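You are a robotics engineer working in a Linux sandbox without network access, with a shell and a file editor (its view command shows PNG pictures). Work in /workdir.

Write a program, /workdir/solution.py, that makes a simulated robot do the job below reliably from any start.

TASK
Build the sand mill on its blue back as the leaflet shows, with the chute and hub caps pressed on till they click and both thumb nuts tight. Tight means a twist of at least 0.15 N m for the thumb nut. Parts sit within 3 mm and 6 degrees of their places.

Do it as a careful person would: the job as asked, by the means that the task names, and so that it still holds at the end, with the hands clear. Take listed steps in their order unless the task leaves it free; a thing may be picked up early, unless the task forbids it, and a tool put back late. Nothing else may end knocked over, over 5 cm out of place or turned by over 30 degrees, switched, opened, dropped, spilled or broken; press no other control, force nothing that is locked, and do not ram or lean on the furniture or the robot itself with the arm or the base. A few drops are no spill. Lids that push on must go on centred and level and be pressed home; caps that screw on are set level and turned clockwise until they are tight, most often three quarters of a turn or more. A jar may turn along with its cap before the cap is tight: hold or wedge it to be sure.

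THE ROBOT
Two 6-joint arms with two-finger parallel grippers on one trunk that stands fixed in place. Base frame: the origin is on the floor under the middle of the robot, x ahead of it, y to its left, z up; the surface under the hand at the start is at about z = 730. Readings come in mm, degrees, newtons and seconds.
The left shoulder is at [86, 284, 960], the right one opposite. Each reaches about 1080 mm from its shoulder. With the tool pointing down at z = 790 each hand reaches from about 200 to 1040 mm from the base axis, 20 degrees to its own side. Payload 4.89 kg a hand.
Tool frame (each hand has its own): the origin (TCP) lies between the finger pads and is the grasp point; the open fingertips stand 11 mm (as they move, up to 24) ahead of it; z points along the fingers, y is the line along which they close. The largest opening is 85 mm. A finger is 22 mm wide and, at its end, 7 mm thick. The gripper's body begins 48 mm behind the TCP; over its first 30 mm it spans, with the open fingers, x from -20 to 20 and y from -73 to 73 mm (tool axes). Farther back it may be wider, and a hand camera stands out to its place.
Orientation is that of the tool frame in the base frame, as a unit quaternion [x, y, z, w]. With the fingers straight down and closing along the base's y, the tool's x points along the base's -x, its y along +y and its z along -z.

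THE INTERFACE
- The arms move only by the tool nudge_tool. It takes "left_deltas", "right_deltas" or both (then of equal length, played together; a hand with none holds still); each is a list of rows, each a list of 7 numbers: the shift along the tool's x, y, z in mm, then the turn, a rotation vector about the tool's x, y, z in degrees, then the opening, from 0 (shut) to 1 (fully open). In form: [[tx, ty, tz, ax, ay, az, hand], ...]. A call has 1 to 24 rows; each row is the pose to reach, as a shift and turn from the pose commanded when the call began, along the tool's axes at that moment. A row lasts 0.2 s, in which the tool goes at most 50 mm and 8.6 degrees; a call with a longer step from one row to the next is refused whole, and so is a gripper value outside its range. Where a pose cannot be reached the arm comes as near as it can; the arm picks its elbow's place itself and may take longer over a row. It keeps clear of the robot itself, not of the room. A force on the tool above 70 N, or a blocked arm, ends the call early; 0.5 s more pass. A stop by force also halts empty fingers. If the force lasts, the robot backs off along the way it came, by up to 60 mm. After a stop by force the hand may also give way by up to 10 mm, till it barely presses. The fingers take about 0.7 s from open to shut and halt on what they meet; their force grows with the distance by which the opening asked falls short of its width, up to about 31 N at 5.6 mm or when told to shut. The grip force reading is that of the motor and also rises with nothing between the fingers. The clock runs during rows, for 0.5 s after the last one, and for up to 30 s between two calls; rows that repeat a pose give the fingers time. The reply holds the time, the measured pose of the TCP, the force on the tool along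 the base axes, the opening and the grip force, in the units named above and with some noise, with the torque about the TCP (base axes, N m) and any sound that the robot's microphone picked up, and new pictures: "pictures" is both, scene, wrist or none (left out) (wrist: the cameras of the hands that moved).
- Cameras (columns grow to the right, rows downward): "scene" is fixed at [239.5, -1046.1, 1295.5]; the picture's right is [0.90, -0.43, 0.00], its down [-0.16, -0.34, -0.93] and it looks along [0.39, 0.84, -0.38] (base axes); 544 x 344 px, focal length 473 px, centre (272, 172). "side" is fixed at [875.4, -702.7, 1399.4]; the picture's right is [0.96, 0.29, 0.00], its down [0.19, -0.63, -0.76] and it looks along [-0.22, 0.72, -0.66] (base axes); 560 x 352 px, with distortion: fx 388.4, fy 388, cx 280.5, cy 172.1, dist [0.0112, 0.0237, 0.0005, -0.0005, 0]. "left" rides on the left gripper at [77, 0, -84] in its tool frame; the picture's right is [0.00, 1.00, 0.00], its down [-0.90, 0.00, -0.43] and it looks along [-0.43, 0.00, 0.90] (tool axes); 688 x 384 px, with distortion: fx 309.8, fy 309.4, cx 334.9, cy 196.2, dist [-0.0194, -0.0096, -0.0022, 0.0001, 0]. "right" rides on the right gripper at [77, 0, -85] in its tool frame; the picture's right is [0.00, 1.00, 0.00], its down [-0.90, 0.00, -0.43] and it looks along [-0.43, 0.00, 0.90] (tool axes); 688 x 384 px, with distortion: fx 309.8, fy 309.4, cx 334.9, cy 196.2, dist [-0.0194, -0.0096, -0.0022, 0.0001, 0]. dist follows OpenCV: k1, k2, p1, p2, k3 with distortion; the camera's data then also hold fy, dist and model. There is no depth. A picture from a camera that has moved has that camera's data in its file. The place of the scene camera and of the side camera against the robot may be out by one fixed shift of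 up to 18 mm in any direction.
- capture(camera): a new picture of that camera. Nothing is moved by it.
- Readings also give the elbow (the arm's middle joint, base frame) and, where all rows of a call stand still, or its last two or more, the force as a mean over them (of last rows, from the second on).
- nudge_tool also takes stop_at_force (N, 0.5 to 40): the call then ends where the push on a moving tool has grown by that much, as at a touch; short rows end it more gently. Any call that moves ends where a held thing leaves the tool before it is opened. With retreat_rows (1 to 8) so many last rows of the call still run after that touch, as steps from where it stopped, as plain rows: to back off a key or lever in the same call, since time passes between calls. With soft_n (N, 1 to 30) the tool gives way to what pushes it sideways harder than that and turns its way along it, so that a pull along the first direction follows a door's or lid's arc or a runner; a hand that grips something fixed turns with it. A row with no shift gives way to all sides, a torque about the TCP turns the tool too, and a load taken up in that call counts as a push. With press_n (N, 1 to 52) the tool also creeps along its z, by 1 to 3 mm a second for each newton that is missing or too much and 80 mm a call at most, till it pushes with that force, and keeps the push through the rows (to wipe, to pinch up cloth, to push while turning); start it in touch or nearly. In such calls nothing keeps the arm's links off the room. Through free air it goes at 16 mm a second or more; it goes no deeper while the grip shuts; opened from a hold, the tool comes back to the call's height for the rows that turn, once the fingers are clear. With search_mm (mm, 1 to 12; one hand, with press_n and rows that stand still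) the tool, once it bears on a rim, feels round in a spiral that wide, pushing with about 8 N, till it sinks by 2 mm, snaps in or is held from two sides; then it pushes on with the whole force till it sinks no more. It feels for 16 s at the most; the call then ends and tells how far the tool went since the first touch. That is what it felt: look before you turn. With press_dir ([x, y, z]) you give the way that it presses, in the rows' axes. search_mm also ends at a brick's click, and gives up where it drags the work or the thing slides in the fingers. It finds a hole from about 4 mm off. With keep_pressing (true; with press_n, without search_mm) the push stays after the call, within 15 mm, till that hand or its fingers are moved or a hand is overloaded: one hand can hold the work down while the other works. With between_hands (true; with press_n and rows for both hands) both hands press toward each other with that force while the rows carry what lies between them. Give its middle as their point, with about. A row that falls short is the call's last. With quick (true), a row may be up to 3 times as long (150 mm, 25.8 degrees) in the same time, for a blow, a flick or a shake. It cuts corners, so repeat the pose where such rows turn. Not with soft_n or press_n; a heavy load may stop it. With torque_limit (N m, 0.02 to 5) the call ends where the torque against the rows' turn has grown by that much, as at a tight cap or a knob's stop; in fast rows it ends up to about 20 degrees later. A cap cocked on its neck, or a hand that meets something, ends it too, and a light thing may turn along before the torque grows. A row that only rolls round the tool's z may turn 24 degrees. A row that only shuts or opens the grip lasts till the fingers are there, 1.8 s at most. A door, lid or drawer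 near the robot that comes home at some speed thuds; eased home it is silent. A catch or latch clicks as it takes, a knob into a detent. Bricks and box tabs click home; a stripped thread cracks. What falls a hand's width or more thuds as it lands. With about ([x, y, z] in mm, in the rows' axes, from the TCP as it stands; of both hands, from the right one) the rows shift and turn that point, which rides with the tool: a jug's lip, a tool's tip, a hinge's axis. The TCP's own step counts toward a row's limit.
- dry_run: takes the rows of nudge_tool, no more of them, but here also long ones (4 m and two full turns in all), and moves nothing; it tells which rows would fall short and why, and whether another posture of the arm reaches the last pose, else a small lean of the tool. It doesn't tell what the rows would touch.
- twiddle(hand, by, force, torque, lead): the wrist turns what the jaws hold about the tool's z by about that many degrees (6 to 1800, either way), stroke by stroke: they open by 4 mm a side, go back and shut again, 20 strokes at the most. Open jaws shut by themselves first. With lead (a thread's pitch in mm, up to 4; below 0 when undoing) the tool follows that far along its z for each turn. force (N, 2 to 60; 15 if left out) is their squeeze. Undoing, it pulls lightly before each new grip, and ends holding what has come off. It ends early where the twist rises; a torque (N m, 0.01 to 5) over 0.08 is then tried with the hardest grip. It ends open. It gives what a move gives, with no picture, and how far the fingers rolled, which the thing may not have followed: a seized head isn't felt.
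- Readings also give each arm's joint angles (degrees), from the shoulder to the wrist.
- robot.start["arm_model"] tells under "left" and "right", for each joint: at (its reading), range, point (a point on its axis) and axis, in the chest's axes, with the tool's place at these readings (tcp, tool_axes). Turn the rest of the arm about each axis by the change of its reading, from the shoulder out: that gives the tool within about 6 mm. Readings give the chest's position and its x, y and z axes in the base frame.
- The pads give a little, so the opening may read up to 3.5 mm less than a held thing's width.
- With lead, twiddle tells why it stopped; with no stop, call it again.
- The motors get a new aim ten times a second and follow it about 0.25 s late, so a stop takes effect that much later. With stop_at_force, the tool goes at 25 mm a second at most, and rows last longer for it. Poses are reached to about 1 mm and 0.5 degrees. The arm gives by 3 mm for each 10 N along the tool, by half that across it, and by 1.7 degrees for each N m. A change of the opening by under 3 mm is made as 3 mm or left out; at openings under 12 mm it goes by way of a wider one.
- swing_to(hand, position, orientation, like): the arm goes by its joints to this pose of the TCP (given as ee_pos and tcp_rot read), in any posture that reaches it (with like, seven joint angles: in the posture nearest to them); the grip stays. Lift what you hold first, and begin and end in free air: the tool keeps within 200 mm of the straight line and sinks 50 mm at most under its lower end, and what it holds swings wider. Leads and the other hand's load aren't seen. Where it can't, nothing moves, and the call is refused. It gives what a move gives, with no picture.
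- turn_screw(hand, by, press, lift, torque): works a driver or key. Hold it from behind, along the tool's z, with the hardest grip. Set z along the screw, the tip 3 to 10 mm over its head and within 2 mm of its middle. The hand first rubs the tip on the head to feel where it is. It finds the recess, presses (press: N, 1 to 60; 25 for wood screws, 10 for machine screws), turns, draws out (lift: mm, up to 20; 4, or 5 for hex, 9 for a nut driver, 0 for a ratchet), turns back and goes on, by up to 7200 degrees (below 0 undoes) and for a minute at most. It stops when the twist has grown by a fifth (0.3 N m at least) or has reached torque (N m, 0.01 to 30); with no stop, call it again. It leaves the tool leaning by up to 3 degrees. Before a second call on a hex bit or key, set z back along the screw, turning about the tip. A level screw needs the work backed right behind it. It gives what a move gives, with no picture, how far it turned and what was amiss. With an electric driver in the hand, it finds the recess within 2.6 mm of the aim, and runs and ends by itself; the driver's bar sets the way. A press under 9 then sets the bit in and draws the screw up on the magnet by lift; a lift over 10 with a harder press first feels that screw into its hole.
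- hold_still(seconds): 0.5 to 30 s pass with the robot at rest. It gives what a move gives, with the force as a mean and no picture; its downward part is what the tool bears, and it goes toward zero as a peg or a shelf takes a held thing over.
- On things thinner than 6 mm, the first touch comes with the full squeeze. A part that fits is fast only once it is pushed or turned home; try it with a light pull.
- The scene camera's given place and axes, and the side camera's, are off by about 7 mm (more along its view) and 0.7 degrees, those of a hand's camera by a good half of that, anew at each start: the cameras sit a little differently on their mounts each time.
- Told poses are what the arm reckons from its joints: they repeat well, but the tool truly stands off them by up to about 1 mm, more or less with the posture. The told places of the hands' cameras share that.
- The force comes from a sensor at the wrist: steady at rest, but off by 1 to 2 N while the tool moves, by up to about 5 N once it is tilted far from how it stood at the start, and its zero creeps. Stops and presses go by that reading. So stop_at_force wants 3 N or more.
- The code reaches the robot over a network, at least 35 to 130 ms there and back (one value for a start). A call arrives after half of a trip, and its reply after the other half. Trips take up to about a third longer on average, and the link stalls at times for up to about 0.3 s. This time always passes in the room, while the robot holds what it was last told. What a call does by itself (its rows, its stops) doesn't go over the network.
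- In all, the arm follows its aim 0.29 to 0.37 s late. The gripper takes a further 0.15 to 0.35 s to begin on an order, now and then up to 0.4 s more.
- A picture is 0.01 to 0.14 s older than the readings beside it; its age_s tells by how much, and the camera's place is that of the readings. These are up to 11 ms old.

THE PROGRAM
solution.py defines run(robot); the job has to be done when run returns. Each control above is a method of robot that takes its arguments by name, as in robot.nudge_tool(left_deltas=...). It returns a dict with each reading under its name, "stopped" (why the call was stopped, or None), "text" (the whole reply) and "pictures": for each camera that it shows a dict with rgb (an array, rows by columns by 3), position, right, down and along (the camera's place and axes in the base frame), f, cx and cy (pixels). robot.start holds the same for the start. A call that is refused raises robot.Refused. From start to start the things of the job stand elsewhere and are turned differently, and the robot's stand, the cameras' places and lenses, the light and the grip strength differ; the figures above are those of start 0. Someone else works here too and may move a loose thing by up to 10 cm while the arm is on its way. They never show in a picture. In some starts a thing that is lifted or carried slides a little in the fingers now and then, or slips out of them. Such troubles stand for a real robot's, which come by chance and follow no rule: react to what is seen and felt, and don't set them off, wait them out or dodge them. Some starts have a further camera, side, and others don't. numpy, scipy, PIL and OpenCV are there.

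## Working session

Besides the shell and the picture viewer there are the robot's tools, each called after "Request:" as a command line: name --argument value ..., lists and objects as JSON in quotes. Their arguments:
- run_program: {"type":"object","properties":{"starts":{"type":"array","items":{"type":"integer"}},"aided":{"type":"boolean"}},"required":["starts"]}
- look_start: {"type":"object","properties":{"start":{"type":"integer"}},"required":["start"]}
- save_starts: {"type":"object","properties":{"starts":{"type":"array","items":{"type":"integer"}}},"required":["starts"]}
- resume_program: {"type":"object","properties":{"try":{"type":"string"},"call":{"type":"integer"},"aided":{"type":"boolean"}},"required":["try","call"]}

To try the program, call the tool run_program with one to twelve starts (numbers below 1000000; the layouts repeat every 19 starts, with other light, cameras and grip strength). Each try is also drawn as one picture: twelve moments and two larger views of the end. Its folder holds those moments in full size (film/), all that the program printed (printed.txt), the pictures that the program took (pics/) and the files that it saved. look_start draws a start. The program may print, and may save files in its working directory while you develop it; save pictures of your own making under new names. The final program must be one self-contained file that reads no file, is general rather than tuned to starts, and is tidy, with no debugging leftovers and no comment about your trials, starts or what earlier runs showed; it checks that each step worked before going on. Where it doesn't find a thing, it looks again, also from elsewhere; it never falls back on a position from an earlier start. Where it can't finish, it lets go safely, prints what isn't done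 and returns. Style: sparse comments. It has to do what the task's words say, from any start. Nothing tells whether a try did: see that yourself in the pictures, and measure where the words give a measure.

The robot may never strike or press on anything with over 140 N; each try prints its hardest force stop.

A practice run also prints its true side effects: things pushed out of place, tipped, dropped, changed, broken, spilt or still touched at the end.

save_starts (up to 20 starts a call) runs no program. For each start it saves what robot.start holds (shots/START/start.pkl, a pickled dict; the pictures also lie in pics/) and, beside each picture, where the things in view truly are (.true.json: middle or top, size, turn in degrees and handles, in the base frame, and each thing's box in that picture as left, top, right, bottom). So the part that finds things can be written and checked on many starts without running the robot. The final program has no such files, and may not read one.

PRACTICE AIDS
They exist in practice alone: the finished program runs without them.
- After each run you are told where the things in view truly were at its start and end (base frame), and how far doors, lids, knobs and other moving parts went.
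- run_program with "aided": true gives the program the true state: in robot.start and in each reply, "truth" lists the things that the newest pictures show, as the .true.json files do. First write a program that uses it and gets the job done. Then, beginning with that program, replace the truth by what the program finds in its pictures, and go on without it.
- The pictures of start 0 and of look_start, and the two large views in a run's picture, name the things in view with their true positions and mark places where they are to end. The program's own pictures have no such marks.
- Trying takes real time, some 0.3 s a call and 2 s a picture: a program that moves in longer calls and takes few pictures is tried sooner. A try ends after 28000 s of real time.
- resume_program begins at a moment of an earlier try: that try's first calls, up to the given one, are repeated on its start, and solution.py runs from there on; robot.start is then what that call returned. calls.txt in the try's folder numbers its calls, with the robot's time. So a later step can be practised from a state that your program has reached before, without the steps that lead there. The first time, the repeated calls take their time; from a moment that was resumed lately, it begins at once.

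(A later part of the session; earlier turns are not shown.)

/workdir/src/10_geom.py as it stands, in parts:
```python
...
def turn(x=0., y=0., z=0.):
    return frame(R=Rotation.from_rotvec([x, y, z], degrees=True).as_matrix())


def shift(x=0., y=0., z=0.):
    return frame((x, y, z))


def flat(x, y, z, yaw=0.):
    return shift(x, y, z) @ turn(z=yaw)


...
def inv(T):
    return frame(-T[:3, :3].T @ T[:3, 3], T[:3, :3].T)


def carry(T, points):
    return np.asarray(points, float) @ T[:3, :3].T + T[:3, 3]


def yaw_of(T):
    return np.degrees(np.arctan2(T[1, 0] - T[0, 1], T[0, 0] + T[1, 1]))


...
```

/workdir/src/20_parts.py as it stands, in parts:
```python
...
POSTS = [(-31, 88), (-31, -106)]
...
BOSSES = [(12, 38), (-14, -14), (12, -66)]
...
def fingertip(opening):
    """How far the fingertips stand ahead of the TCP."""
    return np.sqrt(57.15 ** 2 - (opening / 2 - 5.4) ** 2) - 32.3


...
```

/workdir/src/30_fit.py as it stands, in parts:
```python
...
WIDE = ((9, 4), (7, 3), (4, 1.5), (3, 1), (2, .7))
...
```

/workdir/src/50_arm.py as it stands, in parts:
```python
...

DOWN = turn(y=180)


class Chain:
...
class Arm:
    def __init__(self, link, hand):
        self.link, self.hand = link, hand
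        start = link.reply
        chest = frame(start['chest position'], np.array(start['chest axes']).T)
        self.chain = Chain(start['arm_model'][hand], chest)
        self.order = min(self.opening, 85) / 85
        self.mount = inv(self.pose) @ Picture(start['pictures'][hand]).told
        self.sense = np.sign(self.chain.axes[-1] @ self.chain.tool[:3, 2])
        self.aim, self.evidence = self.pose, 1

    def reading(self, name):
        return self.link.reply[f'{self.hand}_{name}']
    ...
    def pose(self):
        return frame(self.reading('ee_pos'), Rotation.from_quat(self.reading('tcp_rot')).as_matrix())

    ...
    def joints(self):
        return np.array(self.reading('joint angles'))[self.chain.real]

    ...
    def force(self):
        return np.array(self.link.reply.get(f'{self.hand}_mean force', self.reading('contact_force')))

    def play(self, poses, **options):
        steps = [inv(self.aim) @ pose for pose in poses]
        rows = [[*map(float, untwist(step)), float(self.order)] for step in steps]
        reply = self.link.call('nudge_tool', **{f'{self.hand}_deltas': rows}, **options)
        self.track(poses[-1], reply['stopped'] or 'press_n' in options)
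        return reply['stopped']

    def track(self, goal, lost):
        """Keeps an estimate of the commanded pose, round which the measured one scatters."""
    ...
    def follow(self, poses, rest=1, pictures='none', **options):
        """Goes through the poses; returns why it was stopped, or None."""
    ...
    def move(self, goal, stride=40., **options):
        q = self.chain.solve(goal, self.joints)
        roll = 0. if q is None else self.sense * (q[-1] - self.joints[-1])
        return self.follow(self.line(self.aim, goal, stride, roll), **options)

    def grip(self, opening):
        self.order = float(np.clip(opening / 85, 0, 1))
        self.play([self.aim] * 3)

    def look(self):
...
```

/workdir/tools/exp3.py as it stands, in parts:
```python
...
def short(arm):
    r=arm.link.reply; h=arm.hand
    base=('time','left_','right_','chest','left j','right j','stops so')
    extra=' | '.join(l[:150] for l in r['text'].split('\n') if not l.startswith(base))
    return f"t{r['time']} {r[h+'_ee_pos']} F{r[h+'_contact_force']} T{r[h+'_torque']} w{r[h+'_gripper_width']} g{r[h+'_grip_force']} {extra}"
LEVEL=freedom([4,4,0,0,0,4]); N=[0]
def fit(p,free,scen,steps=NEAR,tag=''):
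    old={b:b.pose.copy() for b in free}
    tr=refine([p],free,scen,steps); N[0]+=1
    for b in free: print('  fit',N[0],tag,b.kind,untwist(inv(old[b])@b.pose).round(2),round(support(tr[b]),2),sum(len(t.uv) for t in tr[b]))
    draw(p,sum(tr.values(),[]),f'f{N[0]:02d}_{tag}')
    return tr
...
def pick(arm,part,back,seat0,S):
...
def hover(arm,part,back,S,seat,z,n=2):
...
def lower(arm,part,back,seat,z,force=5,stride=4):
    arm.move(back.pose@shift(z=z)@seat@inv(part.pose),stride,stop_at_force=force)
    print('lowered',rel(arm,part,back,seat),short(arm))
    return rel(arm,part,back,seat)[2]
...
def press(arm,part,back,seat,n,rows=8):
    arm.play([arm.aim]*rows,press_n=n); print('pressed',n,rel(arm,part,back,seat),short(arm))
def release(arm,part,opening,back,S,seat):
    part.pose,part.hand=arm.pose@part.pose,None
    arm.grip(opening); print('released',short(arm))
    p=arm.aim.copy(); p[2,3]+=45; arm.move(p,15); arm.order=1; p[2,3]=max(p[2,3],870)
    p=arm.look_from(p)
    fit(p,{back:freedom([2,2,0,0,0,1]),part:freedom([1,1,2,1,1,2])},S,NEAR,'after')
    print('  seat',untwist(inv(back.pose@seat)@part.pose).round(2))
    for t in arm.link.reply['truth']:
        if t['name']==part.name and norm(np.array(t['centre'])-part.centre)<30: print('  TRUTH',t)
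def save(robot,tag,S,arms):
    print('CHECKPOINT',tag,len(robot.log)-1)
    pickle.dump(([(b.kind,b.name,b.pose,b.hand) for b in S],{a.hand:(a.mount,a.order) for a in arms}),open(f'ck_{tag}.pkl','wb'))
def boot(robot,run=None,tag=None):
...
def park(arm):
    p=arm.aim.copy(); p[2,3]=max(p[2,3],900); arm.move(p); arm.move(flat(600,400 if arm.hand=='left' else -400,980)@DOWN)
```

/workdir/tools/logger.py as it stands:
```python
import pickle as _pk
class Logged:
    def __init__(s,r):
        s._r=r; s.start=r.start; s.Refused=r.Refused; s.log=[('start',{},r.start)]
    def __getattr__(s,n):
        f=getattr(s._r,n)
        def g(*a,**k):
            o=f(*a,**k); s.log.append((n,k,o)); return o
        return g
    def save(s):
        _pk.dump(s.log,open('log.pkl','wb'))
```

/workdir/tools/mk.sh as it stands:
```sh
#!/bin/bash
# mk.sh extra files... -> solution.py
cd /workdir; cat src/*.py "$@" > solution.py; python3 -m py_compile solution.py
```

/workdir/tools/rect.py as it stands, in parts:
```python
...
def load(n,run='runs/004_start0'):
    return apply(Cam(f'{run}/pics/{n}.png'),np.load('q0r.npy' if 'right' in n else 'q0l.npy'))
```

View /workdir/v/s.png

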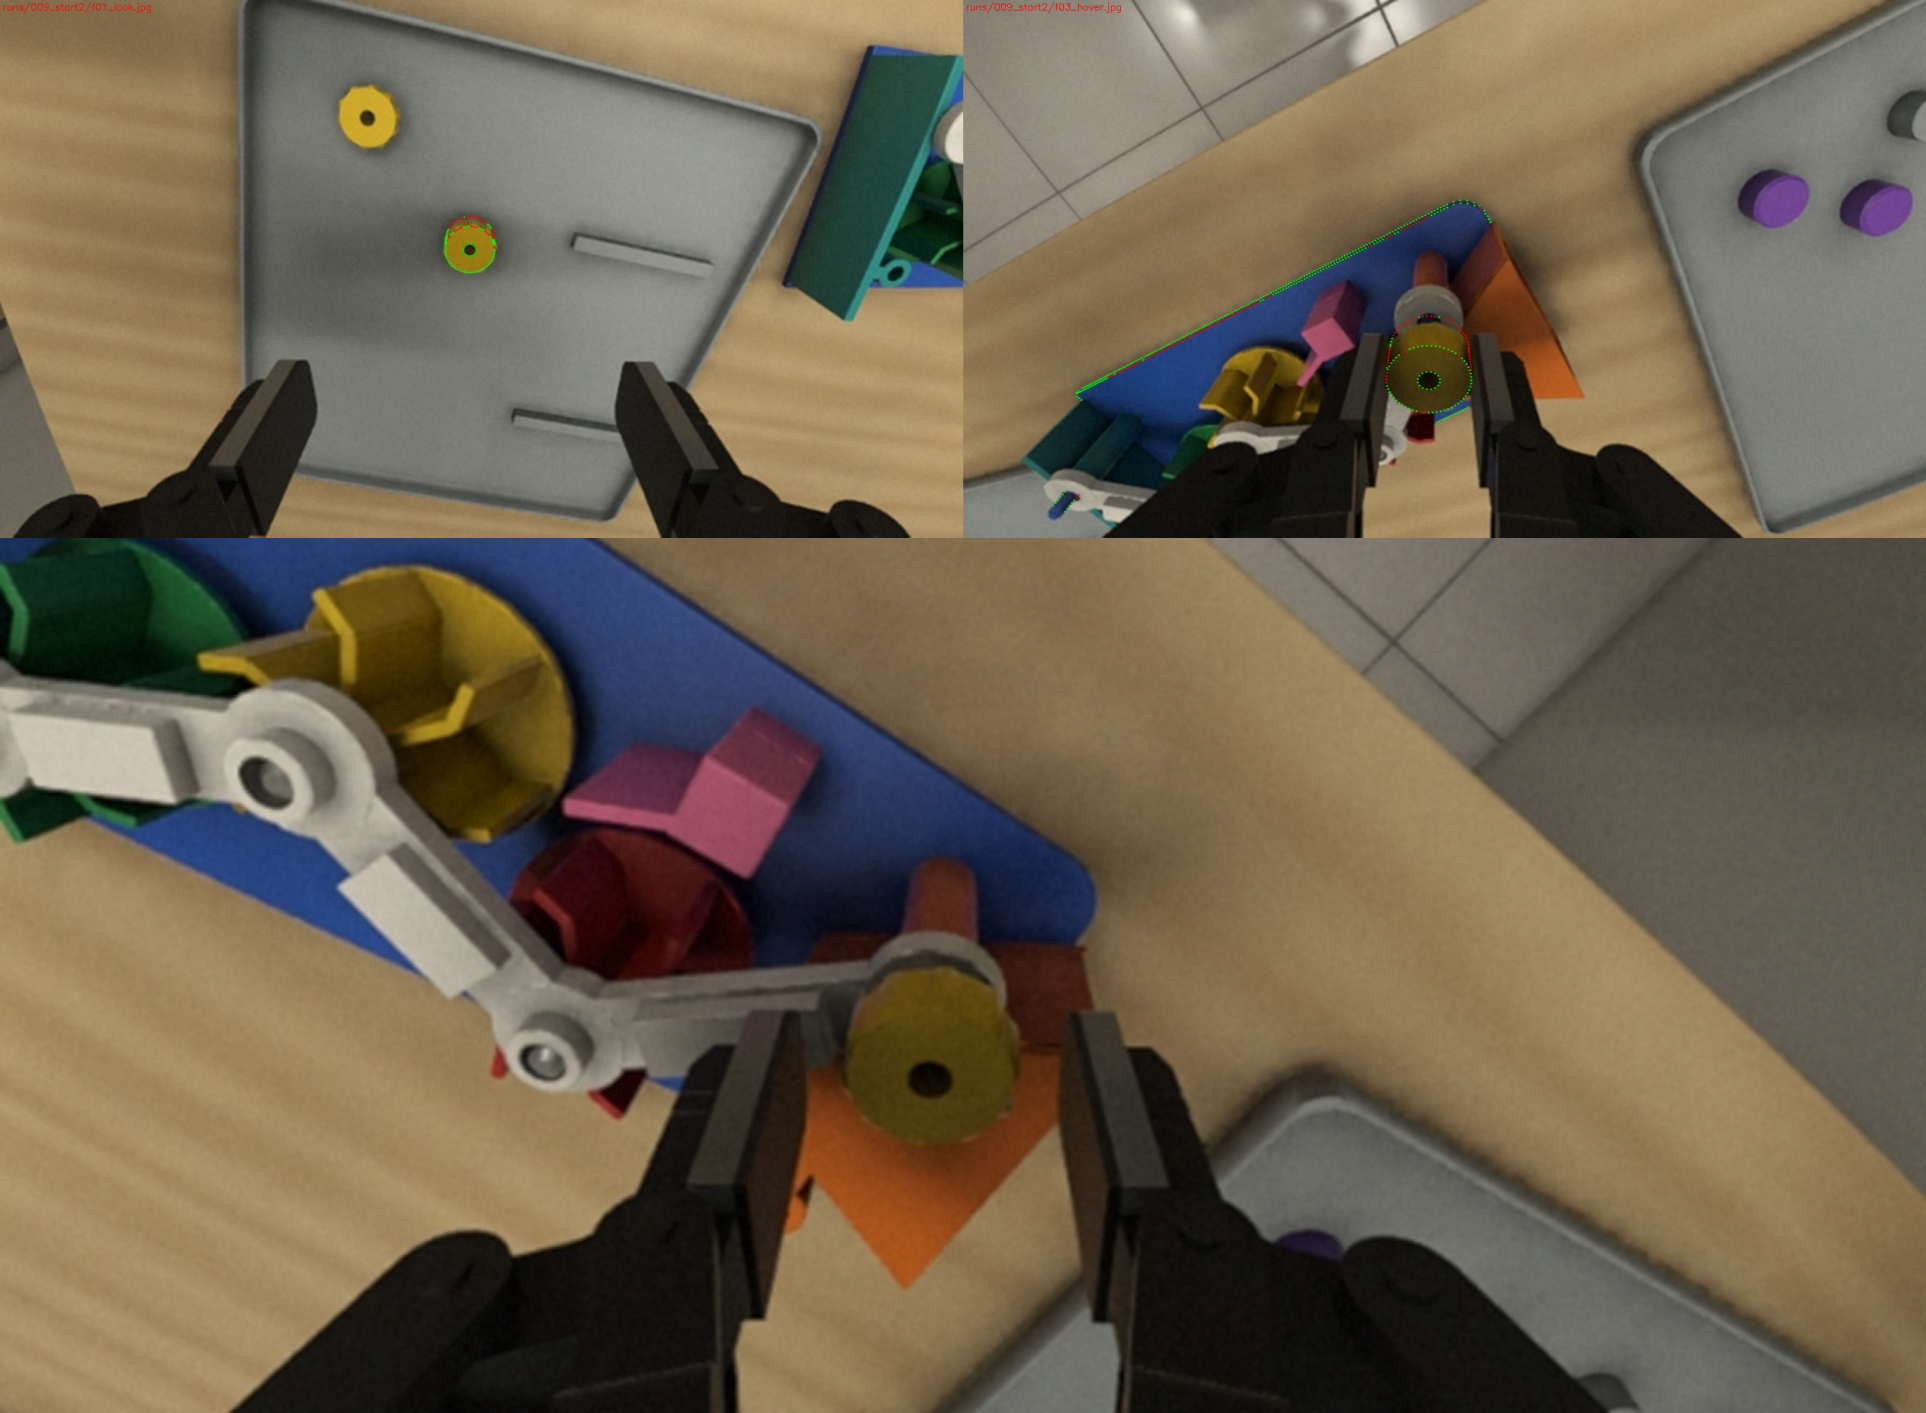

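```bash
cd /workdir && cat > tools/m4.py <<'E'
def tr(arm,name):
    for t in arm.link.reply['truth']:
        if t['name'] in name and (t['centre'][2]>760): print('   TRUTH',t['name'],t['centre'],t['yaw'],t['tilt'],t['foot_top_z'])
NM=['thumb nut','sand mill back','cross bar']
def roll(arm,T,by,step,lead=0,**k):
    n=int(abs(by)/step)+1
    return arm.follow([T@shift(z=lead*by/360*i/n)@turn(z=by*i/n) for i in range(1,n+1)],**k)
def screw(R,back,S,post,z):
    at=carry(back.pose,[*post,0])
    for k in range(9):
        R.order=38/85
        q=R.joints[-1]; by=(-165-q) if R.sense>0 else (q-165)
        T=flat(at[0],at[1],z+7+fingertip(26),yaw_of(R.aim@inv(DOWN)))@DOWN
        R.move(T); roll(R,T,by,23.5); R.grip(0); print('grip',R.joints[-1],short(R))
        q0=R.joints[-1]; t=time.time()
        st=roll(R,R.aim,330,23.5,1.,torque_limit=.08,pictures='wrist'); d=abs(R.joints[-1]-q0); z-=d/360
        print('stroke',round(d),round(z,1),round(time.time()-t,1),short(R)); tr(R,NM)
        if st: break
        at=R.aim[:3,3].copy(); R.grip(38)
    return z
def main(robot):
    link,L,R,S=boot(robot,'009_start2','nut'); get=lambda k:[b for b in S if b.kind==k]
    back=get('back')[0]; R.order=38/85
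    R.move(shift(z=70)@R.aim); p=R.look(); fit(p,{back:LEVEL},S,WIDE,'b')
    screw(R,back,S,POSTS[0],785.6)
    print('CALL',len(robot.log)-1)
    for i in range(8):
        if abs(R.joints[-1])>160 and R.joints[-1]*R.sense>0: R.grip(38); roll(R,R.aim,-200,23.5); R.grip(0)
        roll(R,R.aim,6,2,rest=3,press_n=12 if i>3 else 3,pictures='wrist'); print('slow',R.joints[-1],short(R)); tr(R,NM)
    R.grip(38); R.move(shift(z=70)@R.aim)
    save(robot,'nut',S,(L,R))
E
tools/mk.sh tools/logger.py tools/exp3.py tools/m4.py
```

```text
(no output)
```

Request:
resume_program --try "009_start2" --call 199 --aided true

```text
start 2: the program ran to its end; ended at 577 s after 36 calls; force stops 0; side effects: none; picture: runs/010_start2/film.png
truly, at the start (base frame, mm): sand mill back middle [741.0, 20.0, 762.0], turned 40.0 degrees; cross bar middle [810.0, -195.0, 748.0], turned -95.0 degrees; steel axle middle [666.0, 395.0, 760.0], turned -86.0 degrees; red paddle wheel middle [847.0, 258.0, 749.0], turned -86.0 degrees; steel axle middle [669.0, 345.0, 760.0], turned -86.0 degrees; yellow paddle wheel middle [860.0, 425.0, 749.0], turned 69.0 degrees; steel axle middle [673.0, 295.0, 760.0], turned -86.0 degrees; green paddle wheel middle [758.0, 366.0, 749.0], turned 168.0 degrees; sand hopper middle [880.0, -324.0, 754.0], turned -95.0 degrees; mill foot middle [810.0, -314.0, 754.0], turned -95.0 degrees; hub cap middle [720.0, 436.0, 740.0], turned -113.0 degrees; hub cap middle [706.0, 277.0, 740.0], turned -139.0 degrees; hub cap middle [683.0, 236.0, 740.0], turned -86.0 degrees; sand chute middle [744.0, -345.0, 751.0], turned -95.0 degrees; thumb nut middle [755.0, -279.0, 741.0], turned -128.0 degrees; thumb nut middle [700.0, -330.0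, 741.0], turned -95.0 degrees
truly, at the end (base frame, mm): sand mill back middle [666.0, 2.0, 762.0], turned -11.0 degrees; cross bar middle [655.0, -5.0, 782.0], turned -12.0 degrees; steel axle middle [686.0, 36.0, 761.0], turned -101.0 degrees; red paddle wheel middle [685.0, 36.0, 758.0], turned -103.0 degrees; steel axle middle [650.0, -9.0, 761.0], turned -101.0 degrees; yellow paddle wheel middle [649.0, -9.0, 758.0], turned 123.0 degrees; steel axle middle [665.0, -65.0, 761.0], turned -101.0 degrees; green paddle wheel middle [665.0, -66.0, 758.0], turned 108.0 degrees; sand hopper middle [685.0, 97.0, 755.0], turned -11.0 degrees; mill foot middle [645.0, -106.0, 755.0], turned -11.0 degrees; hub cap middle [720.0, 436.0, 740.0], turned -113.0 degrees; hub cap middle [706.0, 277.0, 740.0], turned -139.0 degrees; hub cap middle [683.0, 236.0, 740.0], turned -86.0 degrees; sand chute middle [641.0, 43.0, 752.0], turned -12.0 degrees; thumb nut middle [653.0, 94.0, 789.0], turned 148.0 degrees; thumb nut middle [700.0, -330.0, 741.0], turned -95.0 degrees
 back [683.0, 5.0, 762.0] 0.0 0 [730.0, 794.0]
   TRUTH cross bar [673.0, -4.0, 782.0] -1.0 0 [776.0, 788.0]
   TRUTH thumb nut [652.0, 94.0, 789.0] -167.0 0 [782.0, 797.0]
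CALL 26
slow -152.5 t557.3 [652.7, 93.6, 813.2] F[-0.3, -0.4, 3.3] T[0.05, -0.02, 0.05] w25.6 g40.1 
   TRUTH sand mill back [685.0, 6.0, 762.0] 1.0 0 [730.0, 794.0]
   TRUTH cross bar [675.0, -3.0, 782.0] 1.0 0 [776.0, 788.0]
   TRUTH thumb nut [652.0, 94.0, 789.0] -171.0 0 [782.0, 797.0]
slow -146.5 t559.6 [652.7, 93.7, 813.2] F[-0.6, 0.0, 3.1] T[0.01, -0.07, 0.09] w25.6 g39.5 
   TRUTH sand mill back [685.0, 6.0, 762.0] 1.0 0 [730.0, 794.0]
   TRUTH cross bar [674.0, -3.0, 782.0] 0.0 0 [776.0, 788.0]
   TRUTH thumb nut [652.0, 94.0, 789.0] -177.0 0 [782.0, 797.0]
slow -140.5 t561.8 [652.7, 93.9, 813.2] F[-0.6, 0.3, 3.1] T[-0.03, -0.06, 0.09] w25.6 g39.7 
   TRUTH sand mill back [677.0, 4.0, 762.0] -4.0 0 [730.0, 794.0]
   TRUTH cross bar [666.0, -5.0, 782.0] -4.0 0 [776.0, 788.0]
   TRUTH thumb nut [652.0, 94.0, 789.0] 177.0 0 [782.0, 797.0]
slow -134.4 t564.1 [651.9, 93.4, 813.2] F[0.3, 0.7, 1.4] T[0.04, -0.02, 0.07] w25.6 g39.7 
   TRUTH sand mill back [668.0, 1.0, 762.0] -10.0 0 [730.0, 794.0]
   TRUTH cross bar [656.0, -6.0, 782.0] -10.0 0 [776.0, 788.0]
   TRUTH thumb nut [652.0, 93.0, 789.0] 171.0 0 [782.0, 797.0]
slow -128.6 t566.3 [652.2, 93.7, 813.1] F[-2.2, -1.4, 12.0] T[-0.05, 0.07, 0.11] w25.6 g39.6 
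   TRUTH sand mill back [668.0, 2.0, 762.0] -10.0 0 [730.0, 794.0]
   TRUTH cross bar [656.0, -6.0, 782.0] -10.0 0 [776.0, 788.0]
   TRUTH thumb nut [652.0, 94.0, 789.0] 165.0 0 [782.0, 797.0]
slow -122.8 t568.5 [653.0, 94.0, 813.2] F[-1.9, -0.7, 12.3] T[-0.12, 0.04, 0.19] w25.6 g39.8 
   TRUTH sand mill back [667.0, 2.0, 762.0] -11.0 0 [730.0, 794.0]
   TRUTH cross bar [656.0, -5.0, 782.0] -11.0 0 [776.0, 788.0]
   TRUTH thumb nut [653.0, 94.0, 789.0] 160.0 0 [782.0, 797.0]
slow -116.9 t570.7 [653.2, 93.8, 813.2] F[0.0, 0.6, 11.3] T[-0.02, 0.16, 0.21] w25.6 g39.7 
   TRUTH sand mill back [666.0, 2.0, 762.0] -11.0 0 [730.0, 794.0]
   TRUTH cross bar [655.0, -5.0, 782.0] -11.0 0 [776.0, 788.0]
   TRUTH thumb nut [653.0, 94.0, 789.0] 154.0 0 [782.0, 797.0]
slow -110.8 t573.0 [653.4, 93.8, 813.2] F[0.0, 0.7, 12.6] T[-0.03, 0.19, 0.23] w25.6 g40.4 
   TRUTH sand mill back [666.0, 2.0, 762.0] -11.0 0 [730.0, 794.0]
   TRUTH cross bar [655.0, -5.0, 782.0] -12.0 0 [776.0, 788.0]
   TRUTH thumb nut [653.0, 94.0, 789.0] 148.0 0 [782.0, 797.0]
CHECKPOINT nut 36
real 278.12943863868713
```

```bash
cd /workdir; cut -c1-230 runs/010_start2/printed.txt
```

```text
  fit 1 b back [-0.48 -2.15  0.    0.    0.   -0.45] 0.79 386
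grip -165.6 t498.3 [652.3, 93.2, 817.3] F[0.0, 0.2, 1.3] T[0.0, 0.0, 0.01] w26.0 g40.0 
stroke 330 784.7 36.8 t503.1 [652.3, 93.2, 816.2] F[0.1, 0.2, 0.7] T[-0.01, -0.05, 0.03] w26.0 g40.0 
   TRUTH sand mill back [690.0, 8.0, 762.0] 5.0 0 [730.0, 794.0]
   TRUTH cross bar [681.0, -2.0, 781.0] 4.0 4 [773.0, 790.0]
   TRUTH thumb nut [652.0, 93.0, 792.0] 111.0 0 [785.0, 800.0]
grip -165.1 t512.2 [652.3, 93.2, 815.8] F[0.1, -0.3, 0.6] T[0.05, 0.01, -0.01] w26.4 g39.8 
stroke 330 783.8 39.0 t517.5 [652.6, 94.1, 814.9] F[0.0, -0.3, 0.1] T[0.06, -0.03, 0.02] w26.4 g40.2 
   TRUTH sand mill back [690.0, 9.0, 762.0] 4.0 0 [730.0, 794.0]
   TRUTH cross bar [681.0, -2.0, 781.0] 4.0 4 [773.0, 790.0]
   TRUTH thumb nut [652.0, 94.0, 791.0] 141.0 0 [784.0, 799.0]
grip -165.0 t526.3 [652.8, 93.7, 815.2] F[0.0, 0.3, 0.3] T[0.02, 0.0, 0.01] w26.4 g39.7 
stroke 330 782.8 26.2 t531.6 [652.6, 93.4, 814.4] F[0.0, -0.3, 0.5] T[0.03, -0.03, 0.03] w26.4 g39.6 
   TRUTH sand mill back [690.0, 8.0, 762.0] 4.0 0 [730.0, 794.0]
   TRUTH cross bar [681.0, -2.0, 781.0] 4.0 2 [774.0, 789.0]
   TRUTH thumb nut [652.0, 93.0, 790.0] 171.0 0 [783.0, 798.0]
grip -164.9 t540.5 [652.5, 93.4, 814.5] F[0.5, 0.1, 0.9] T[-0.03, 0.04, 0.02] w26.0 g39.8 
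stroke 330 781.9 23.8 t544.9 [652.7, 93.4, 813.3] F[0.1, -0.5, 0.7] T[0.07, -0.04, 0.08] w26.0 g39.6 
   TRUTH sand mill back [690.0, 8.0, 762.0] 4.0 0 [730.0, 794.0]
   TRUTH cross bar [681.0, -2.0, 782.0] 4.0 0 [776.0, 788.0]
   TRUTH thumb nut [652.0, 93.0, 789.0] -158.0 0 [782.0, 797.0]
grip -164.6 t554.0 [652.6, 93.5, 813.2] F[-0.2, 0.3, 0.9] T[-0.03, -0.05, 0.02] w25.6 g39.8 
stroke 9 781.9 5.5 t555.1 [652.7, 93.5, 813.2] F[-0.3, 0.3, 0.3] T[0.04, -0.13, 0.06] w25.6 g39.6 stopped in row 3 (right hand): the torque grew by the amount asked; the commanded pose is now the measured one
   TRUTH sand mill back [683.0, 5.0, 762.0] 0.0 0 [730.0, 794.0]
   TRUTH cross bar [673.0, -4.0, 782.0] -1.0 0 [776.0, 788.0]
   TRUTH thumb nut [652.0, 94.0, 789.0] -167.0 0 [782.0, 797.0]
CALL 26
slow -152.5 t557.3 [652.7, 93.6, 813.2] F[-0.3, -0.4, 3.3] T[0.05, -0.02, 0.05] w25.6 g40.1 
   TRUTH sand mill back [685.0, 6.0, 762.0] 1.0 0 [730.0, 794.0]
   TRUTH cross bar [675.0, -3.0, 782.0] 1.0 0 [776.0, 788.0]
   TRUTH thumb nut [652.0, 94.0, 789.0] -171.0 0 [782.0, 797.0]
slow -146.5 t559.6 [652.7, 93.7, 813.2] F[-0.6, 0.0, 3.1] T[0.01, -0.07, 0.09] w25.6 g39.5 
   TRUTH sand mill back [685.0, 6.0, 762.0] 1.0 0 [730.0, 794.0]
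   TRUTH cross bar [674.0, -3.0, 782.0] 0.0 0 [776.0, 788.0]
   TRUTH thumb nut [652.0, 94.0, 789.0] -177.0 0 [782.0, 797.0]
slow -140.5 t561.8 [652.7, 93.9, 813.2] F[-0.6, 0.3, 3.1] T[-0.03, -0.06, 0.09] w25.6 g39.7 
   TRUTH sand mill back [677.0, 4.0, 762.0] -4.0 0 [730.0, 794.0]
   TRUTH cross bar [666.0, -5.0, 782.0] -4.0 0 [776.0, 788.0]
   TRUTH thumb nut [652.0, 94.0, 789.0] 177.0 0 [782.0, 797.0]
slow -134.4 t564.1 [651.9, 93.4, 813.2] F[0.3, 0.7, 1.4] T[0.04, -0.02, 0.07] w25.6 g39.7 
   TRUTH sand mill back [668.0, 1.0, 762.0] -10.0 0 [730.0, 794.0]
   TRUTH cross bar [656.0, -6.0, 782.0] -10.0 0 [776.0, 788.0]
   TRUTH thumb nut [652.0, 93.0, 789.0] 171.0 0 [782.0, 797.0]
slow -128.6 t566.3 [652.2, 93.7, 813.1] F[-2.2, -1.4, 12.0] T[-0.05, 0.07, 0.11] w25.6 g39.6 
   TRUTH sand mill back [668.0, 2.0, 762.0] -10.0 0 [730.0, 794.0]
   TRUTH cross bar [656.0, -6.0, 782.0] -10.0 0 [776.0, 788.0]
   TRUTH thumb nut [652.0, 94.0, 789.0] 165.0 0 [782.0, 797.0]
slow -122.8 t568.5 [653.0, 94.0, 813.2] F[-1.9, -0.7, 12.3] T[-0.12, 0.04, 0.19] w25.6 g39.8 
   TRUTH sand mill back [667.0, 2.0, 762.0] -11.0 0 [730.0, 794.0]
   TRUTH cross bar [656.0, -5.0, 782.0] -11.0 0 [776.0, 788.0]
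   TRUTH thumb nut [653.0, 94.0, 789.0] 160.0 0 [782.0, 797.0]
slow -116.9 t570.7 [653.2, 93.8, 813.2] F[0.0, 0.6, 11.3] T[-0.02, 0.16, 0.21] w25.6 g39.7 
   TRUTH sand mill back [666.0, 2.0, 762.0] -11.0 0 [730.0, 794.0]
   TRUTH cross bar [655.0, -5.0, 782.0] -11.0 0 [776.0, 788.0]
   TRUTH thumb nut [653.0, 94.0, 789.0] 154.0 0 [782.0, 797.0]
slow -110.8 t573.0 [653.4, 93.8, 813.2] F[0.0, 0.7, 12.6] T[-0.03, 0.19, 0.23] w25.6 g40.4 
   TRUTH sand mill back [666.0, 2.0, 762.0] -11.0 0 [730.0, 794.0]
   TRUTH cross bar [655.0, -5.0, 782.0] -12.0 0 [776.0, 788.0]
   TRUTH thumb nut [653.0, 94.0, 789.0] 148.0 0 [782.0, 797.0]
CHECKPOINT nut 36
real 278.12943863868713
```

```bash
cd /workdir
cat > tools/m4.py <<'E'
def tr(arm,name):
    for t in arm.link.reply['truth']:
        if t['name'] in name and (t['centre'][2]>760): print('   TRUTH',t['name'],t['centre'],t['yaw'],t['tilt'],t['foot_top_z'])
NM=['thumb nut','sand mill back']
def roll(arm,T,by,step,lead=0,**k):
    n=int(abs(by)/step)+1
    return arm.follow([T@shift(z=lead*by/360*i/n)@turn(z=by*i/n) for i in range(1,n+1)],**k)
def screw(R,back,S,post):
    for k in range(10):
        q0=R.joints[-1]; t=time.time()
        R.play([R.aim]*2,press_n=15)
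        st=roll(R,R.aim,165-q0,23.5,0,press_n=15,torque_limit=.12,pictures='wrist'); d=abs(R.joints[-1]-q0)
        print('stroke',round(d),round(time.time()-t,1),short(R)); tr(R,NM)
        if st: break
        at=R.aim[:3,3].copy(); R.grip(38)
        T=flat(at[0],at[1],730+59.5+fingertip(26),yaw_of(R.aim@inv(DOWN)))@DOWN
        R.move(T); print('  up',short(R)); roll(R,T,-165-R.joints[-1],23.5); print('  back',short(R)); R.move(R.aim if abs(R.aim[2,3]-T[2,3])<1 else shift(z=T[2,3]-R.aim[2,3])@R.aim); R.grip(0)
def main(robot):
    link,L,R,S=boot(robot,'010_start2','nut'); get=lambda k:[b for b in S if b.kind==k]
    back=get('back')[0]; R.order=1
    new=flat(666,2,730,-11); D=new@inv(back.pose)
    for b in S:
        if b.pose[2,3]>734.5 or b is back: b.pose=D@b.pose
    get('bar')[0].pose=back.pose@shift(z=46); get('nut')[0].pose=back.pose@shift(*POSTS[0],51.5)
    n=get('nut')[1]
    seat,o=pick(R,n,back,shift(*POSTS[1],51.5),S)
    hover(R,n,back,S,seat,18); lower(R,n,back,seat,0,4,2)
    screw(R,back,S,POSTS[1])
    for i in range(4):
        if R.joints[-1]>150: R.grip(38); roll(R,R.aim,-200,23.5); R.grip(0)
        R.play([R.aim]*2,press_n=20)
        roll(R,R.aim,8,2,rest=3,press_n=20,pictures='wrist'); print('slow',R.joints[-1],short(R)); tr(R,NM)
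    n.pose,n.hand=back.pose@seat,None
    R.grip(38); R.move(shift(z=70)@R.aim); park(R)
    save(robot,'nuts',S,(L,R))
    bar=get('bar')[0]
    for c,b in zip(get('cap')[:2],BOSSES):
        seat,o=pick(L,c,back,shift(*b,51.5),S)
        hover(L,c,back,S,seat,14); lower(L,c,back,seat,-3,4,2)
        for f in (10,20,30): press(L,c,back,seat,f)
        release(L,c,o,back,S,seat)
    save(robot,'caps',S,(L,R))
E
tools/mk.sh tools/logger.py tools/exp3.py tools/m4.py
```

```text
(no output)
```

Request:
resume_program --try "010_start2" --call 235 --aided true

```text
start 2: the program ran to its end; ended at 609 s after 16 calls; force stops 0; side effects: none; picture: runs/011_start2/film.png
truly, at the start (base frame, mm): sand mill back middle [741.0, 20.0, 762.0], turned 40.0 degrees; cross bar middle [810.0, -195.0, 748.0], turned -95.0 degrees; steel axle middle [666.0, 395.0, 760.0], turned -86.0 degrees; red paddle wheel middle [847.0, 258.0, 749.0], turned -86.0 degrees; steel axle middle [669.0, 345.0, 760.0], turned -86.0 degrees; yellow paddle wheel middle [860.0, 425.0, 749.0], turned 69.0 degrees; steel axle middle [673.0, 295.0, 760.0], turned -86.0 degrees; green paddle wheel middle [758.0, 366.0, 749.0], turned 168.0 degrees; sand hopper middle [880.0, -324.0, 754.0], turned -95.0 degrees; mill foot middle [810.0, -314.0, 754.0], turned -95.0 degrees; hub cap middle [720.0, 436.0, 740.0], turned -113.0 degrees; hub cap middle [706.0, 277.0, 740.0], turned -139.0 degrees; hub cap middle [683.0, 236.0, 740.0], turned -86.0 degrees; sand chute middle [744.0, -345.0, 751.0], turned -95.0 degrees; thumb nut middle [755.0, -279.0, 741.0], turned -128.0 degrees; thumb nut middle [700.0, -330.0, 741.0], turned -95.0 degrees
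truly, at the end (base frame, mm): sand mill back middle [666.0, 2.0, 762.0], turned -11.0 degrees; cross bar middle [655.0, -5.0, 782.0], turned -11.0 degrees; steel axle middle [685.0, 37.0, 761.0], turned -101.0 degrees; red paddle wheel middle [685.0, 37.0, 758.0], turned -102.0 degrees; steel axle middle [650.0, -9.0, 761.0], turned -101.0 degrees; yellow paddle wheel middle [649.0, -9.0, 758.0], turned 123.0 degrees; steel axle middle [665.0, -65.0, 761.0], turned -100.0 degrees; green paddle wheel middle [665.0, -65.0, 758.0], turned 108.0 degrees; sand hopper middle [685.0, 97.0, 755.0], turned -11.0 degrees; mill foot middle [645.0, -106.0, 755.0], turned -11.0 degrees; hub cap middle [720.0, 436.0, 740.0], turned -113.0 degrees; hub cap middle [706.0, 277.0, 740.0], turned -139.0 degrees; hub cap middle [683.0, 236.0, 740.0], turned -86.0 degrees; sand chute middle [641.0, 43.0, 752.0], turned -12.0 degrees; thumb nut middle [653.0, 94.0, 789.0], turned 148.0 degrees; thumb nut middle [616.0, -96.0, 795.0], turned 123.0 degrees
 0.62 -0.23  0.    0.    0.   -0.21] 0.75 430
  fit 2 hover nut [-0.09  0.09 -0.07 -0.19 -0.1   0.02] 0.63 131
  off [-0.06  0.49 -0.37 -0.22  0.12  0.16]
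  fit 3 hover back [ 0.05 -0.02  0.    0.    0.   -0.04] 0.76 433
  fit 3 hover nut [ 0.04  0.03 -0.07 -0.11 -0.13  0.01] 0.6 131
  off [-0.    0.54 -0.33 -0.34 -0.01  0.21]
lowered [ 0.14  0.17  6.17 -0.32  0.1  -0.03] t601.5 [615.1, -96.9, 815.1] F[0.0, -0.1, 2.0] T[0.08, -0.02, 0.02] w26.4 g39.9 stopped in row 9 (right hand): the force on the tool changed by as much as was asked; the commanded pose now lies on the row's line, as far along as t
stroke 166 21.0 t605.4 [615.3, -96.4, 814.3] F[-1.2, -3.1, 13.7] T[-0.14, -0.06, 0.03] w26.4 g39.6 
   TRUTH sand mill back [666.0, 2.0, 762.0] -11.0 0 [730.0, 794.0]
   TRUTH thumb nut [653.0, 94.0, 789.0] 148.0 0 [782.0, 797.0]
   TRUTH thumb nut [616.0, -96.0, 795.0] 123.0 0 [787.0, 802.0]
  up t608.9 [615.0, -96.9, 807.2] F[0.0, 0.4, 0.8] T[-0.03, 0.0, 0.0] w38.0 g0.0 
Traceback (most recent call last):
  File "solution.py", line 626, in run
    try: main(robot)
         ~~~~^^^^^^^
  File "solution.py", line 809, in main
    screw(R,back,S,POSTS[1])
    ~~~~~^^^^^^^^^^^^^^^^^^^
  File "solution.py", line 798, in screw
    R.move(T); print('  up',short(R)); roll(R,T,-165-R.joints[-1],23.5); print('  back',short(R)); R.move(R.aim if abs(R.aim[2,3]-T[2,3])<1 else shift(z=T[2,3]-R.aim[2,3])@R.aim); R.grip(0)
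                                       ~~~~^^^^^^^^^^^^^^^^^^^^^^^^^^^^
  File "solution.py", line 788, in roll
    return arm.follow([T@shift(z=lead*by/360*i/n)@turn(z=by*i/n) for i in range(1,n+1)],**k)
           ~~~~~~~~~~^^^^^^^^^^^^^^^^^^^^^^^^^^^^^^^^^^^^^^^^^^^^^^^^^^^^^^^^^^^^^^^^^^^^^^^
  File "solution.py", line 569, in follow
    return self.play(poses + poses[-1:] * rest, pictures=pictures, **options)
           ~~~~~~~~~^^^^^^^^^^^^^^^^^^^^^^^^^^^^^^^^^^^^^^^^^^^^^^^^^^^^^^^^^
  File "solution.py", line 541, in play
    reply = self.link.call('nudge_tool', **{f'{self.hand}_deltas': rows}, **options)
  File "solution.py", line 608, in call
    reply = getattr(self.robot, name)(**arguments)
  File "solution.py", line 619, in g
    o=f(*a,**k); s.log.append((n,k,o)); return o
Refused: row 1 steps farther than a row can; nothing moved
real 64.74526834487915
```

```bash
cd /workdir; cut -c1-200 runs/011_start2/printed.txt
```

```text
PLAN thumb nut 11.7
  fit 1 look nut [ 0.31  0.5   0.    0.    0.   -0.  ] 0.59 131
at grasp err [ 0.65 -0.3   0.14 -0.23 -0.1   0.04] t588.2 [699.8, -330.6, 761.3] F[0.4, -0.3, 1.2] T[0.05, 0.07, 0.01] w39.6 g0.0 
gripped t590.0 [699.7, -330.5, 761.3] F[0.5, -0.6, 1.4] T[0.1, 0.07, 0.01] w26.4 g39.2 
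lifted t593.3 [699.7, -330.3, 885.1] F[-0.3, -0.1, 0.3] T[0.02, -0.04, -0.01] w26.4 g39.9 
  fit 2 hover back [ 0.62 -0.23  0.    0.    0.   -0.21] 0.75 430
  fit 2 hover nut [-0.09  0.09 -0.07 -0.19 -0.1   0.02] 0.63 131
  off [-0.06  0.49 -0.37 -0.22  0.12  0.16]
  fit 3 hover back [ 0.05 -0.02  0.    0.    0.   -0.04] 0.76 433
  fit 3 hover nut [ 0.04  0.03 -0.07 -0.11 -0.13  0.01] 0.6 131
  off [-0.    0.54 -0.33 -0.34 -0.01  0.21]
lowered [ 0.14  0.17  6.17 -0.32  0.1  -0.03] t601.5 [615.1, -96.9, 815.1] F[0.0, -0.1, 2.0] T[0.08, -0.02, 0.02] w26.4 g39.9 stopped in row 9 (right hand): the force on the tool changed by as much as
stroke 166 21.0 t605.4 [615.3, -96.4, 814.3] F[-1.2, -3.1, 13.7] T[-0.14, -0.06, 0.03] w26.4 g39.6 
   TRUTH sand mill back [666.0, 2.0, 762.0] -11.0 0 [730.0, 794.0]
   TRUTH thumb nut [653.0, 94.0, 789.0] 148.0 0 [782.0, 797.0]
   TRUTH thumb nut [616.0, -96.0, 795.0] 123.0 0 [787.0, 802.0]
  up t608.9 [615.0, -96.9, 807.2] F[0.0, 0.4, 0.8] T[-0.03, 0.0, 0.0] w38.0 g0.0 
Traceback (most recent call last):
  File "solution.py", line 626, in run
    try: main(robot)
         ~~~~^^^^^^^
  File "solution.py", line 809, in main
    screw(R,back,S,POSTS[1])
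    ~~~~~^^^^^^^^^^^^^^^^^^^
  File "solution.py", line 798, in screw
    R.move(T); print('  up',short(R)); roll(R,T,-165-R.joints[-1],23.5); print('  back',short(R)); R.move(R.aim if abs(R.aim[2,3]-T[2,3])<1 else shift(z=T[2,3]-R.aim[2,3])@R.aim); R.grip(0)
                                       ~~~~^^^^^^^^^^^^^^^^^^^^^^^^^^^^
  File "solution.py", line 788, in roll
    return arm.follow([T@shift(z=lead*by/360*i/n)@turn(z=by*i/n) for i in range(1,n+1)],**k)
           ~~~~~~~~~~^^^^^^^^^^^^^^^^^^^^^^^^^^^^^^^^^^^^^^^^^^^^^^^^^^^^^^^^^^^^^^^^^^^^^^^
  File "solution.py", line 569, in follow
    return self.play(poses + poses[-1:] * rest, pictures=pictures, **options)
           ~~~~~~~~~^^^^^^^^^^^^^^^^^^^^^^^^^^^^^^^^^^^^^^^^^^^^^^^^^^^^^^^^^
  File "solution.py", line 541, in play
    reply = self.link.call('nudge_tool', **{f'{self.hand}_deltas': rows}, **options)
  File "solution.py", line 608, in call
    reply = getattr(self.robot, name)(**arguments)
  File "solution.py", line 619, in g
    o=f(*a,**k); s.log.append((n,k,o)); return o
Refused: row 1 steps farther than a row can; nothing moved
real 64.74526834487915
```

```bash
cd /workdir && python3 - <<'E'
import pickle,numpy as np
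np.set_printoptions(suppress=True,linewidth=200,precision=2)
for run,rng in (('008_start2',range(80,87)),('010_start2',range(26,37)),('011_start2',range(12,17))):
  l=pickle.load(open(f'runs/{run}/log.pkl','rb')); print(run)
  for i in rng:
    n,k,o=l[i]
    print(i,{a:(np.array(b)[-1].round(2).tolist(),len(b)) if 'deltas' in a else b for a,b in k.items()},o['time'],o['right_ee_pos'],o['right_contact_force'])
E
```

```text
008_start2
80 {'right_deltas': ([-0.44, -0.29, 2.28, 0.15, 0.18, 0.22, 0.0], 2), 'pictures': 'none'} 175.0 [649.8, 55.5, 790.9] [0.9, -0.9, 1.0]
81 {'right_deltas': ([-0.02, 0.13, 18.09, -0.01, -0.01, -0.01, 0.0], 6), 'pictures': 'none', 'stop_at_force': 5} 176.9 [649.8, 55.3, 777.4] [0.2, -0.4, 1.7]
82 {'right_deltas': ([0.0, 0.0, 0.0, 0.0, 0.0, 0.0, 0.0], 8), 'press_n': 15} 179.3 [650.2, 55.7, 777.0] [-2.6, -2.3, 14.4]
83 {'right_deltas': ([0.0, 0.0, 0.0, 0.0, 0.0, 0.0, 0.0], 8), 'press_n': 25} 181.7 [650.5, 55.8, 775.9] [-3.7, -3.1, 21.7]
84 {'right_deltas': ([0.0, 0.0, 0.0, 0.0, 0.0, 0.0, 0.38], 3)} 184.2 [650.7, 55.7, 775.2] [0.4, -0.4, 1.0]
85 {'right_deltas': ([0.26, -0.12, -45.0, -0.0, 0.0, 0.0, 0.38], 4), 'pictures': 'none'} 185.8 [649.8, 55.3, 808.4] [0.0, -0.3, -0.2]
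86 {'right_deltas': ([-0.27, -0.9, -61.6, -0.01, 0.16, -0.0, 1.0], 4), 'pictures': 'wrist'} 188.1 [649.9, 56.3, 870.0] [0.6, 0.1, -0.2]
010_start2
26 {'right_deltas': ([0.0, 0.0, 0.92, -0.0, 0.0, -30.0, 0.0], 16), 'pictures': 'wrist', 'torque_limit': 0.08} 555.1 [652.7, 93.5, 813.2] [-0.3, 0.3, 0.3]
27 {'right_deltas': ([0.0, 0.0, 0.0, 0.0, 0.0, 6.0, 0.0], 7), 'pictures': 'wrist', 'press_n': 3} 557.3 [652.7, 93.6, 813.2] [-0.3, -0.4, 3.3]
28 {'right_deltas': ([0.0, 0.0, 0.0, 0.0, 0.0, 6.0, 0.0], 7), 'pictures': 'wrist', 'press_n': 3} 559.6 [652.7, 93.7, 813.2] [-0.6, 0.0, 3.1]
29 {'right_deltas': ([0.0, 0.0, 0.0, 0.0, -0.0, 6.0, 0.0], 7), 'pictures': 'wrist', 'press_n': 3} 561.8 [652.7, 93.9, 813.2] [-0.6, 0.3, 3.1]
30 {'right_deltas': ([0.0, 0.0, 0.0, 0.0, -0.0, 6.0, 0.0], 7), 'pictures': 'wrist', 'press_n': 3} 564.1 [651.9, 93.4, 813.2] [0.3, 0.7, 1.4]
31 {'right_deltas': ([0.0, 0.0, 0.0, 0.0, -0.0, 6.0, 0.0], 7), 'pictures': 'wrist', 'press_n': 12} 566.3 [652.2, 93.7, 813.1] [-2.2, -1.4, 12.0]
32 {'right_deltas': ([0.0, 0.0, 0.0, 0.0, -0.0, 6.0, 0.0], 7), 'pictures': 'wrist', 'press_n': 12} 568.5 [653.0, 94.0, 813.2] [-1.9, -0.7, 12.3]
33 {'right_deltas': ([0.0, 0.0, 0.0, 0.0, -0.0, 6.0, 0.0], 7), 'pictures': 'wrist', 'press_n': 12} 570.7 [653.2, 93.8, 813.2] [0.0, 0.6, 11.3]
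34 {'right_deltas': ([0.0, 0.0, 0.0, 0.0, 0.0, 6.0, 0.0], 7), 'pictures': 'wrist', 'press_n': 12} 573.0 [653.4, 93.8, 813.2] [0.0, 0.7, 12.6]
35 {'right_deltas': ([0.0, 0.0, 0.0, 0.0, 0.0, 0.0, 0.45], 3)} 575.3 [653.4, 93.8, 813.3] [0.1, 0.2, 1.0]
36 {'right_deltas': ([0.13, -0.05, -70.0, -0.0, -0.0, 0.0, 0.45], 3), 'pictures': 'none'} 576.7 [652.5, 93.3, 878.0] [-0.2, 0.2, 0.3]
011_start2
12 {'right_deltas': ([0.0, 0.0, 0.0, 0.0, 0.0, 0.0, 0.0], 2), 'press_n': 15} 602.7 [615.0, -96.9, 815.0] [-3.1, -2.2, 14.7]
13 {'right_deltas': ([0.0, 0.0, 0.0, 0.0, 0.0, 165.8, 0.0], 9), 'pictures': 'wrist', 'press_n': 15, 'torque_limit': 0.12} 605.4 [615.3, -96.4, 814.3] [-1.2, -3.1, 13.7]
14 {'right_deltas': ([0.0, 0.0, 0.0, 0.0, 0.0, 0.0, 0.45], 3)} 607.6 [615.3, -96.4, 814.4] [-0.2, -0.4, 0.4]
15 {'right_deltas': ([-0.01, -0.0, 0.46, 0.34, -0.74, 0.0, 0.45], 2), 'pictures': 'none'} 608.9 [615.0, -96.9, 807.2] [0.0, 0.4, 0.8]Traceback (most recent call last):
  File "<stdin>", line 6, in <module>
IndexError: list index out of range
```

```bash
cd /workdir
python3 - <<'E'
s=open('src/50_arm.py').read()
s=s.replace("""        self.track(poses[-1], reply['stopped'] or 'press_n' in options)
""","""        self.track(poses[-1], reply['stopped'])
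""")
s=s.replace("""    def grip(self, opening):""","""    def roll(self, angle, step=23.5, **options):
        n = int(abs(angle) / step) + 1
        return self.follow([self.aim @ turn(z=angle * i / n) for i in range(1, n + 1)], **options)

    def press(self, force, angle=0., step=23.5, rest=4, **options):
        \"\"\"Pushes straight down; the commanded pose then lies deeper than the tool, by the arm's give.\"\"\"
        before, joint = self.aim, self.joints[-1]
        stopped = self.roll(angle, step, rest=rest, press_n=force, press_dir=list(-before[2, :3]), **options)
        self.sunk = GIVE * max(self.force[2], 0)
        rolled = self.sense * (self.joints[-1] - joint) if stopped else angle
        self.aim = shift(z=self.pose[2, 3] - self.sunk - before[2, 3]) @ before @ turn(z=rolled)
        return stopped

    def ease(self):
        self.move(shift(z=self.sunk) @ self.aim, 4)
        self.sunk = 0.

    def grip(self, opening):""")
s=s.replace("DOWN = turn(y=180)\n","DOWN = turn(y=180)\nGIVE = .52\n").replace("self.aim, self.evidence = self.pose, 1\n\n    def reading","self.aim, self.evidence, self.sunk = self.pose, 1, 0.\n\n    def reading")
open('src/50_arm.py','w').write(s)
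s=open('tools/exp3.py').read()
s=s.replace("arm.play([arm.aim]*rows,press_n=n)","arm.press(n,rest=rows)")
s=s.replace("""    part.pose,part.hand=arm.pose@part.pose,None
""","""    if arm.sunk: arm.ease(); print('eased',short(arm))
    part.pose,part.hand=arm.pose@part.pose,None
""")
open('tools/exp3.py','w').write(s)
s=open('tools/m4.py').read()
a=s.index('def roll(');b=s.index('def main')
s=s[:a]+'''def screw(R,back,S,post):
    for k in range(10):
        q0=R.joints[-1]; t=time.time()
        R.press(15,rest=1)
        st=R.press(15,165-q0,rest=1,torque_limit=.12,pictures='wrist'); d=abs(R.joints[-1]-q0)
        print('stroke',round(d),round(time.time()-t,1),short(R)); tr(R,NM)
        if st: break
        R.ease(); print('  eased',short(R)); R.grip(38)
        R.move(shift(z=730+59.5+fingertip(26)-R.aim[2,3])@R.aim); R.roll(-165-R.joints[-1]); print('  back',short(R)); R.grip(0)
'''+s[b:]
s=s.replace("""        if R.joints[-1]>150: R.grip(38); roll(R,R.aim,-200,23.5); R.grip(0)
        R.play([R.aim]*2,press_n=20)
        roll(R,R.aim,8,2,rest=3,press_n=20,pictures='wrist'); print""","""        if R.joints[-1]>150: R.ease(); R.grip(38); R.roll(-200); R.grip(0)
        R.press(20,rest=1)
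        R.press(20,8,2,rest=3,pictures='wrist'); print""").replace("    R.grip(38); R.move(shift(z=70)","    R.ease(); R.grip(38); R.move(shift(z=70)")
open('tools/m4.py','w').write(s)
E
tools/mk.sh tools/logger.py tools/exp3.py tools/m4.py
```

```text
(no output)
```

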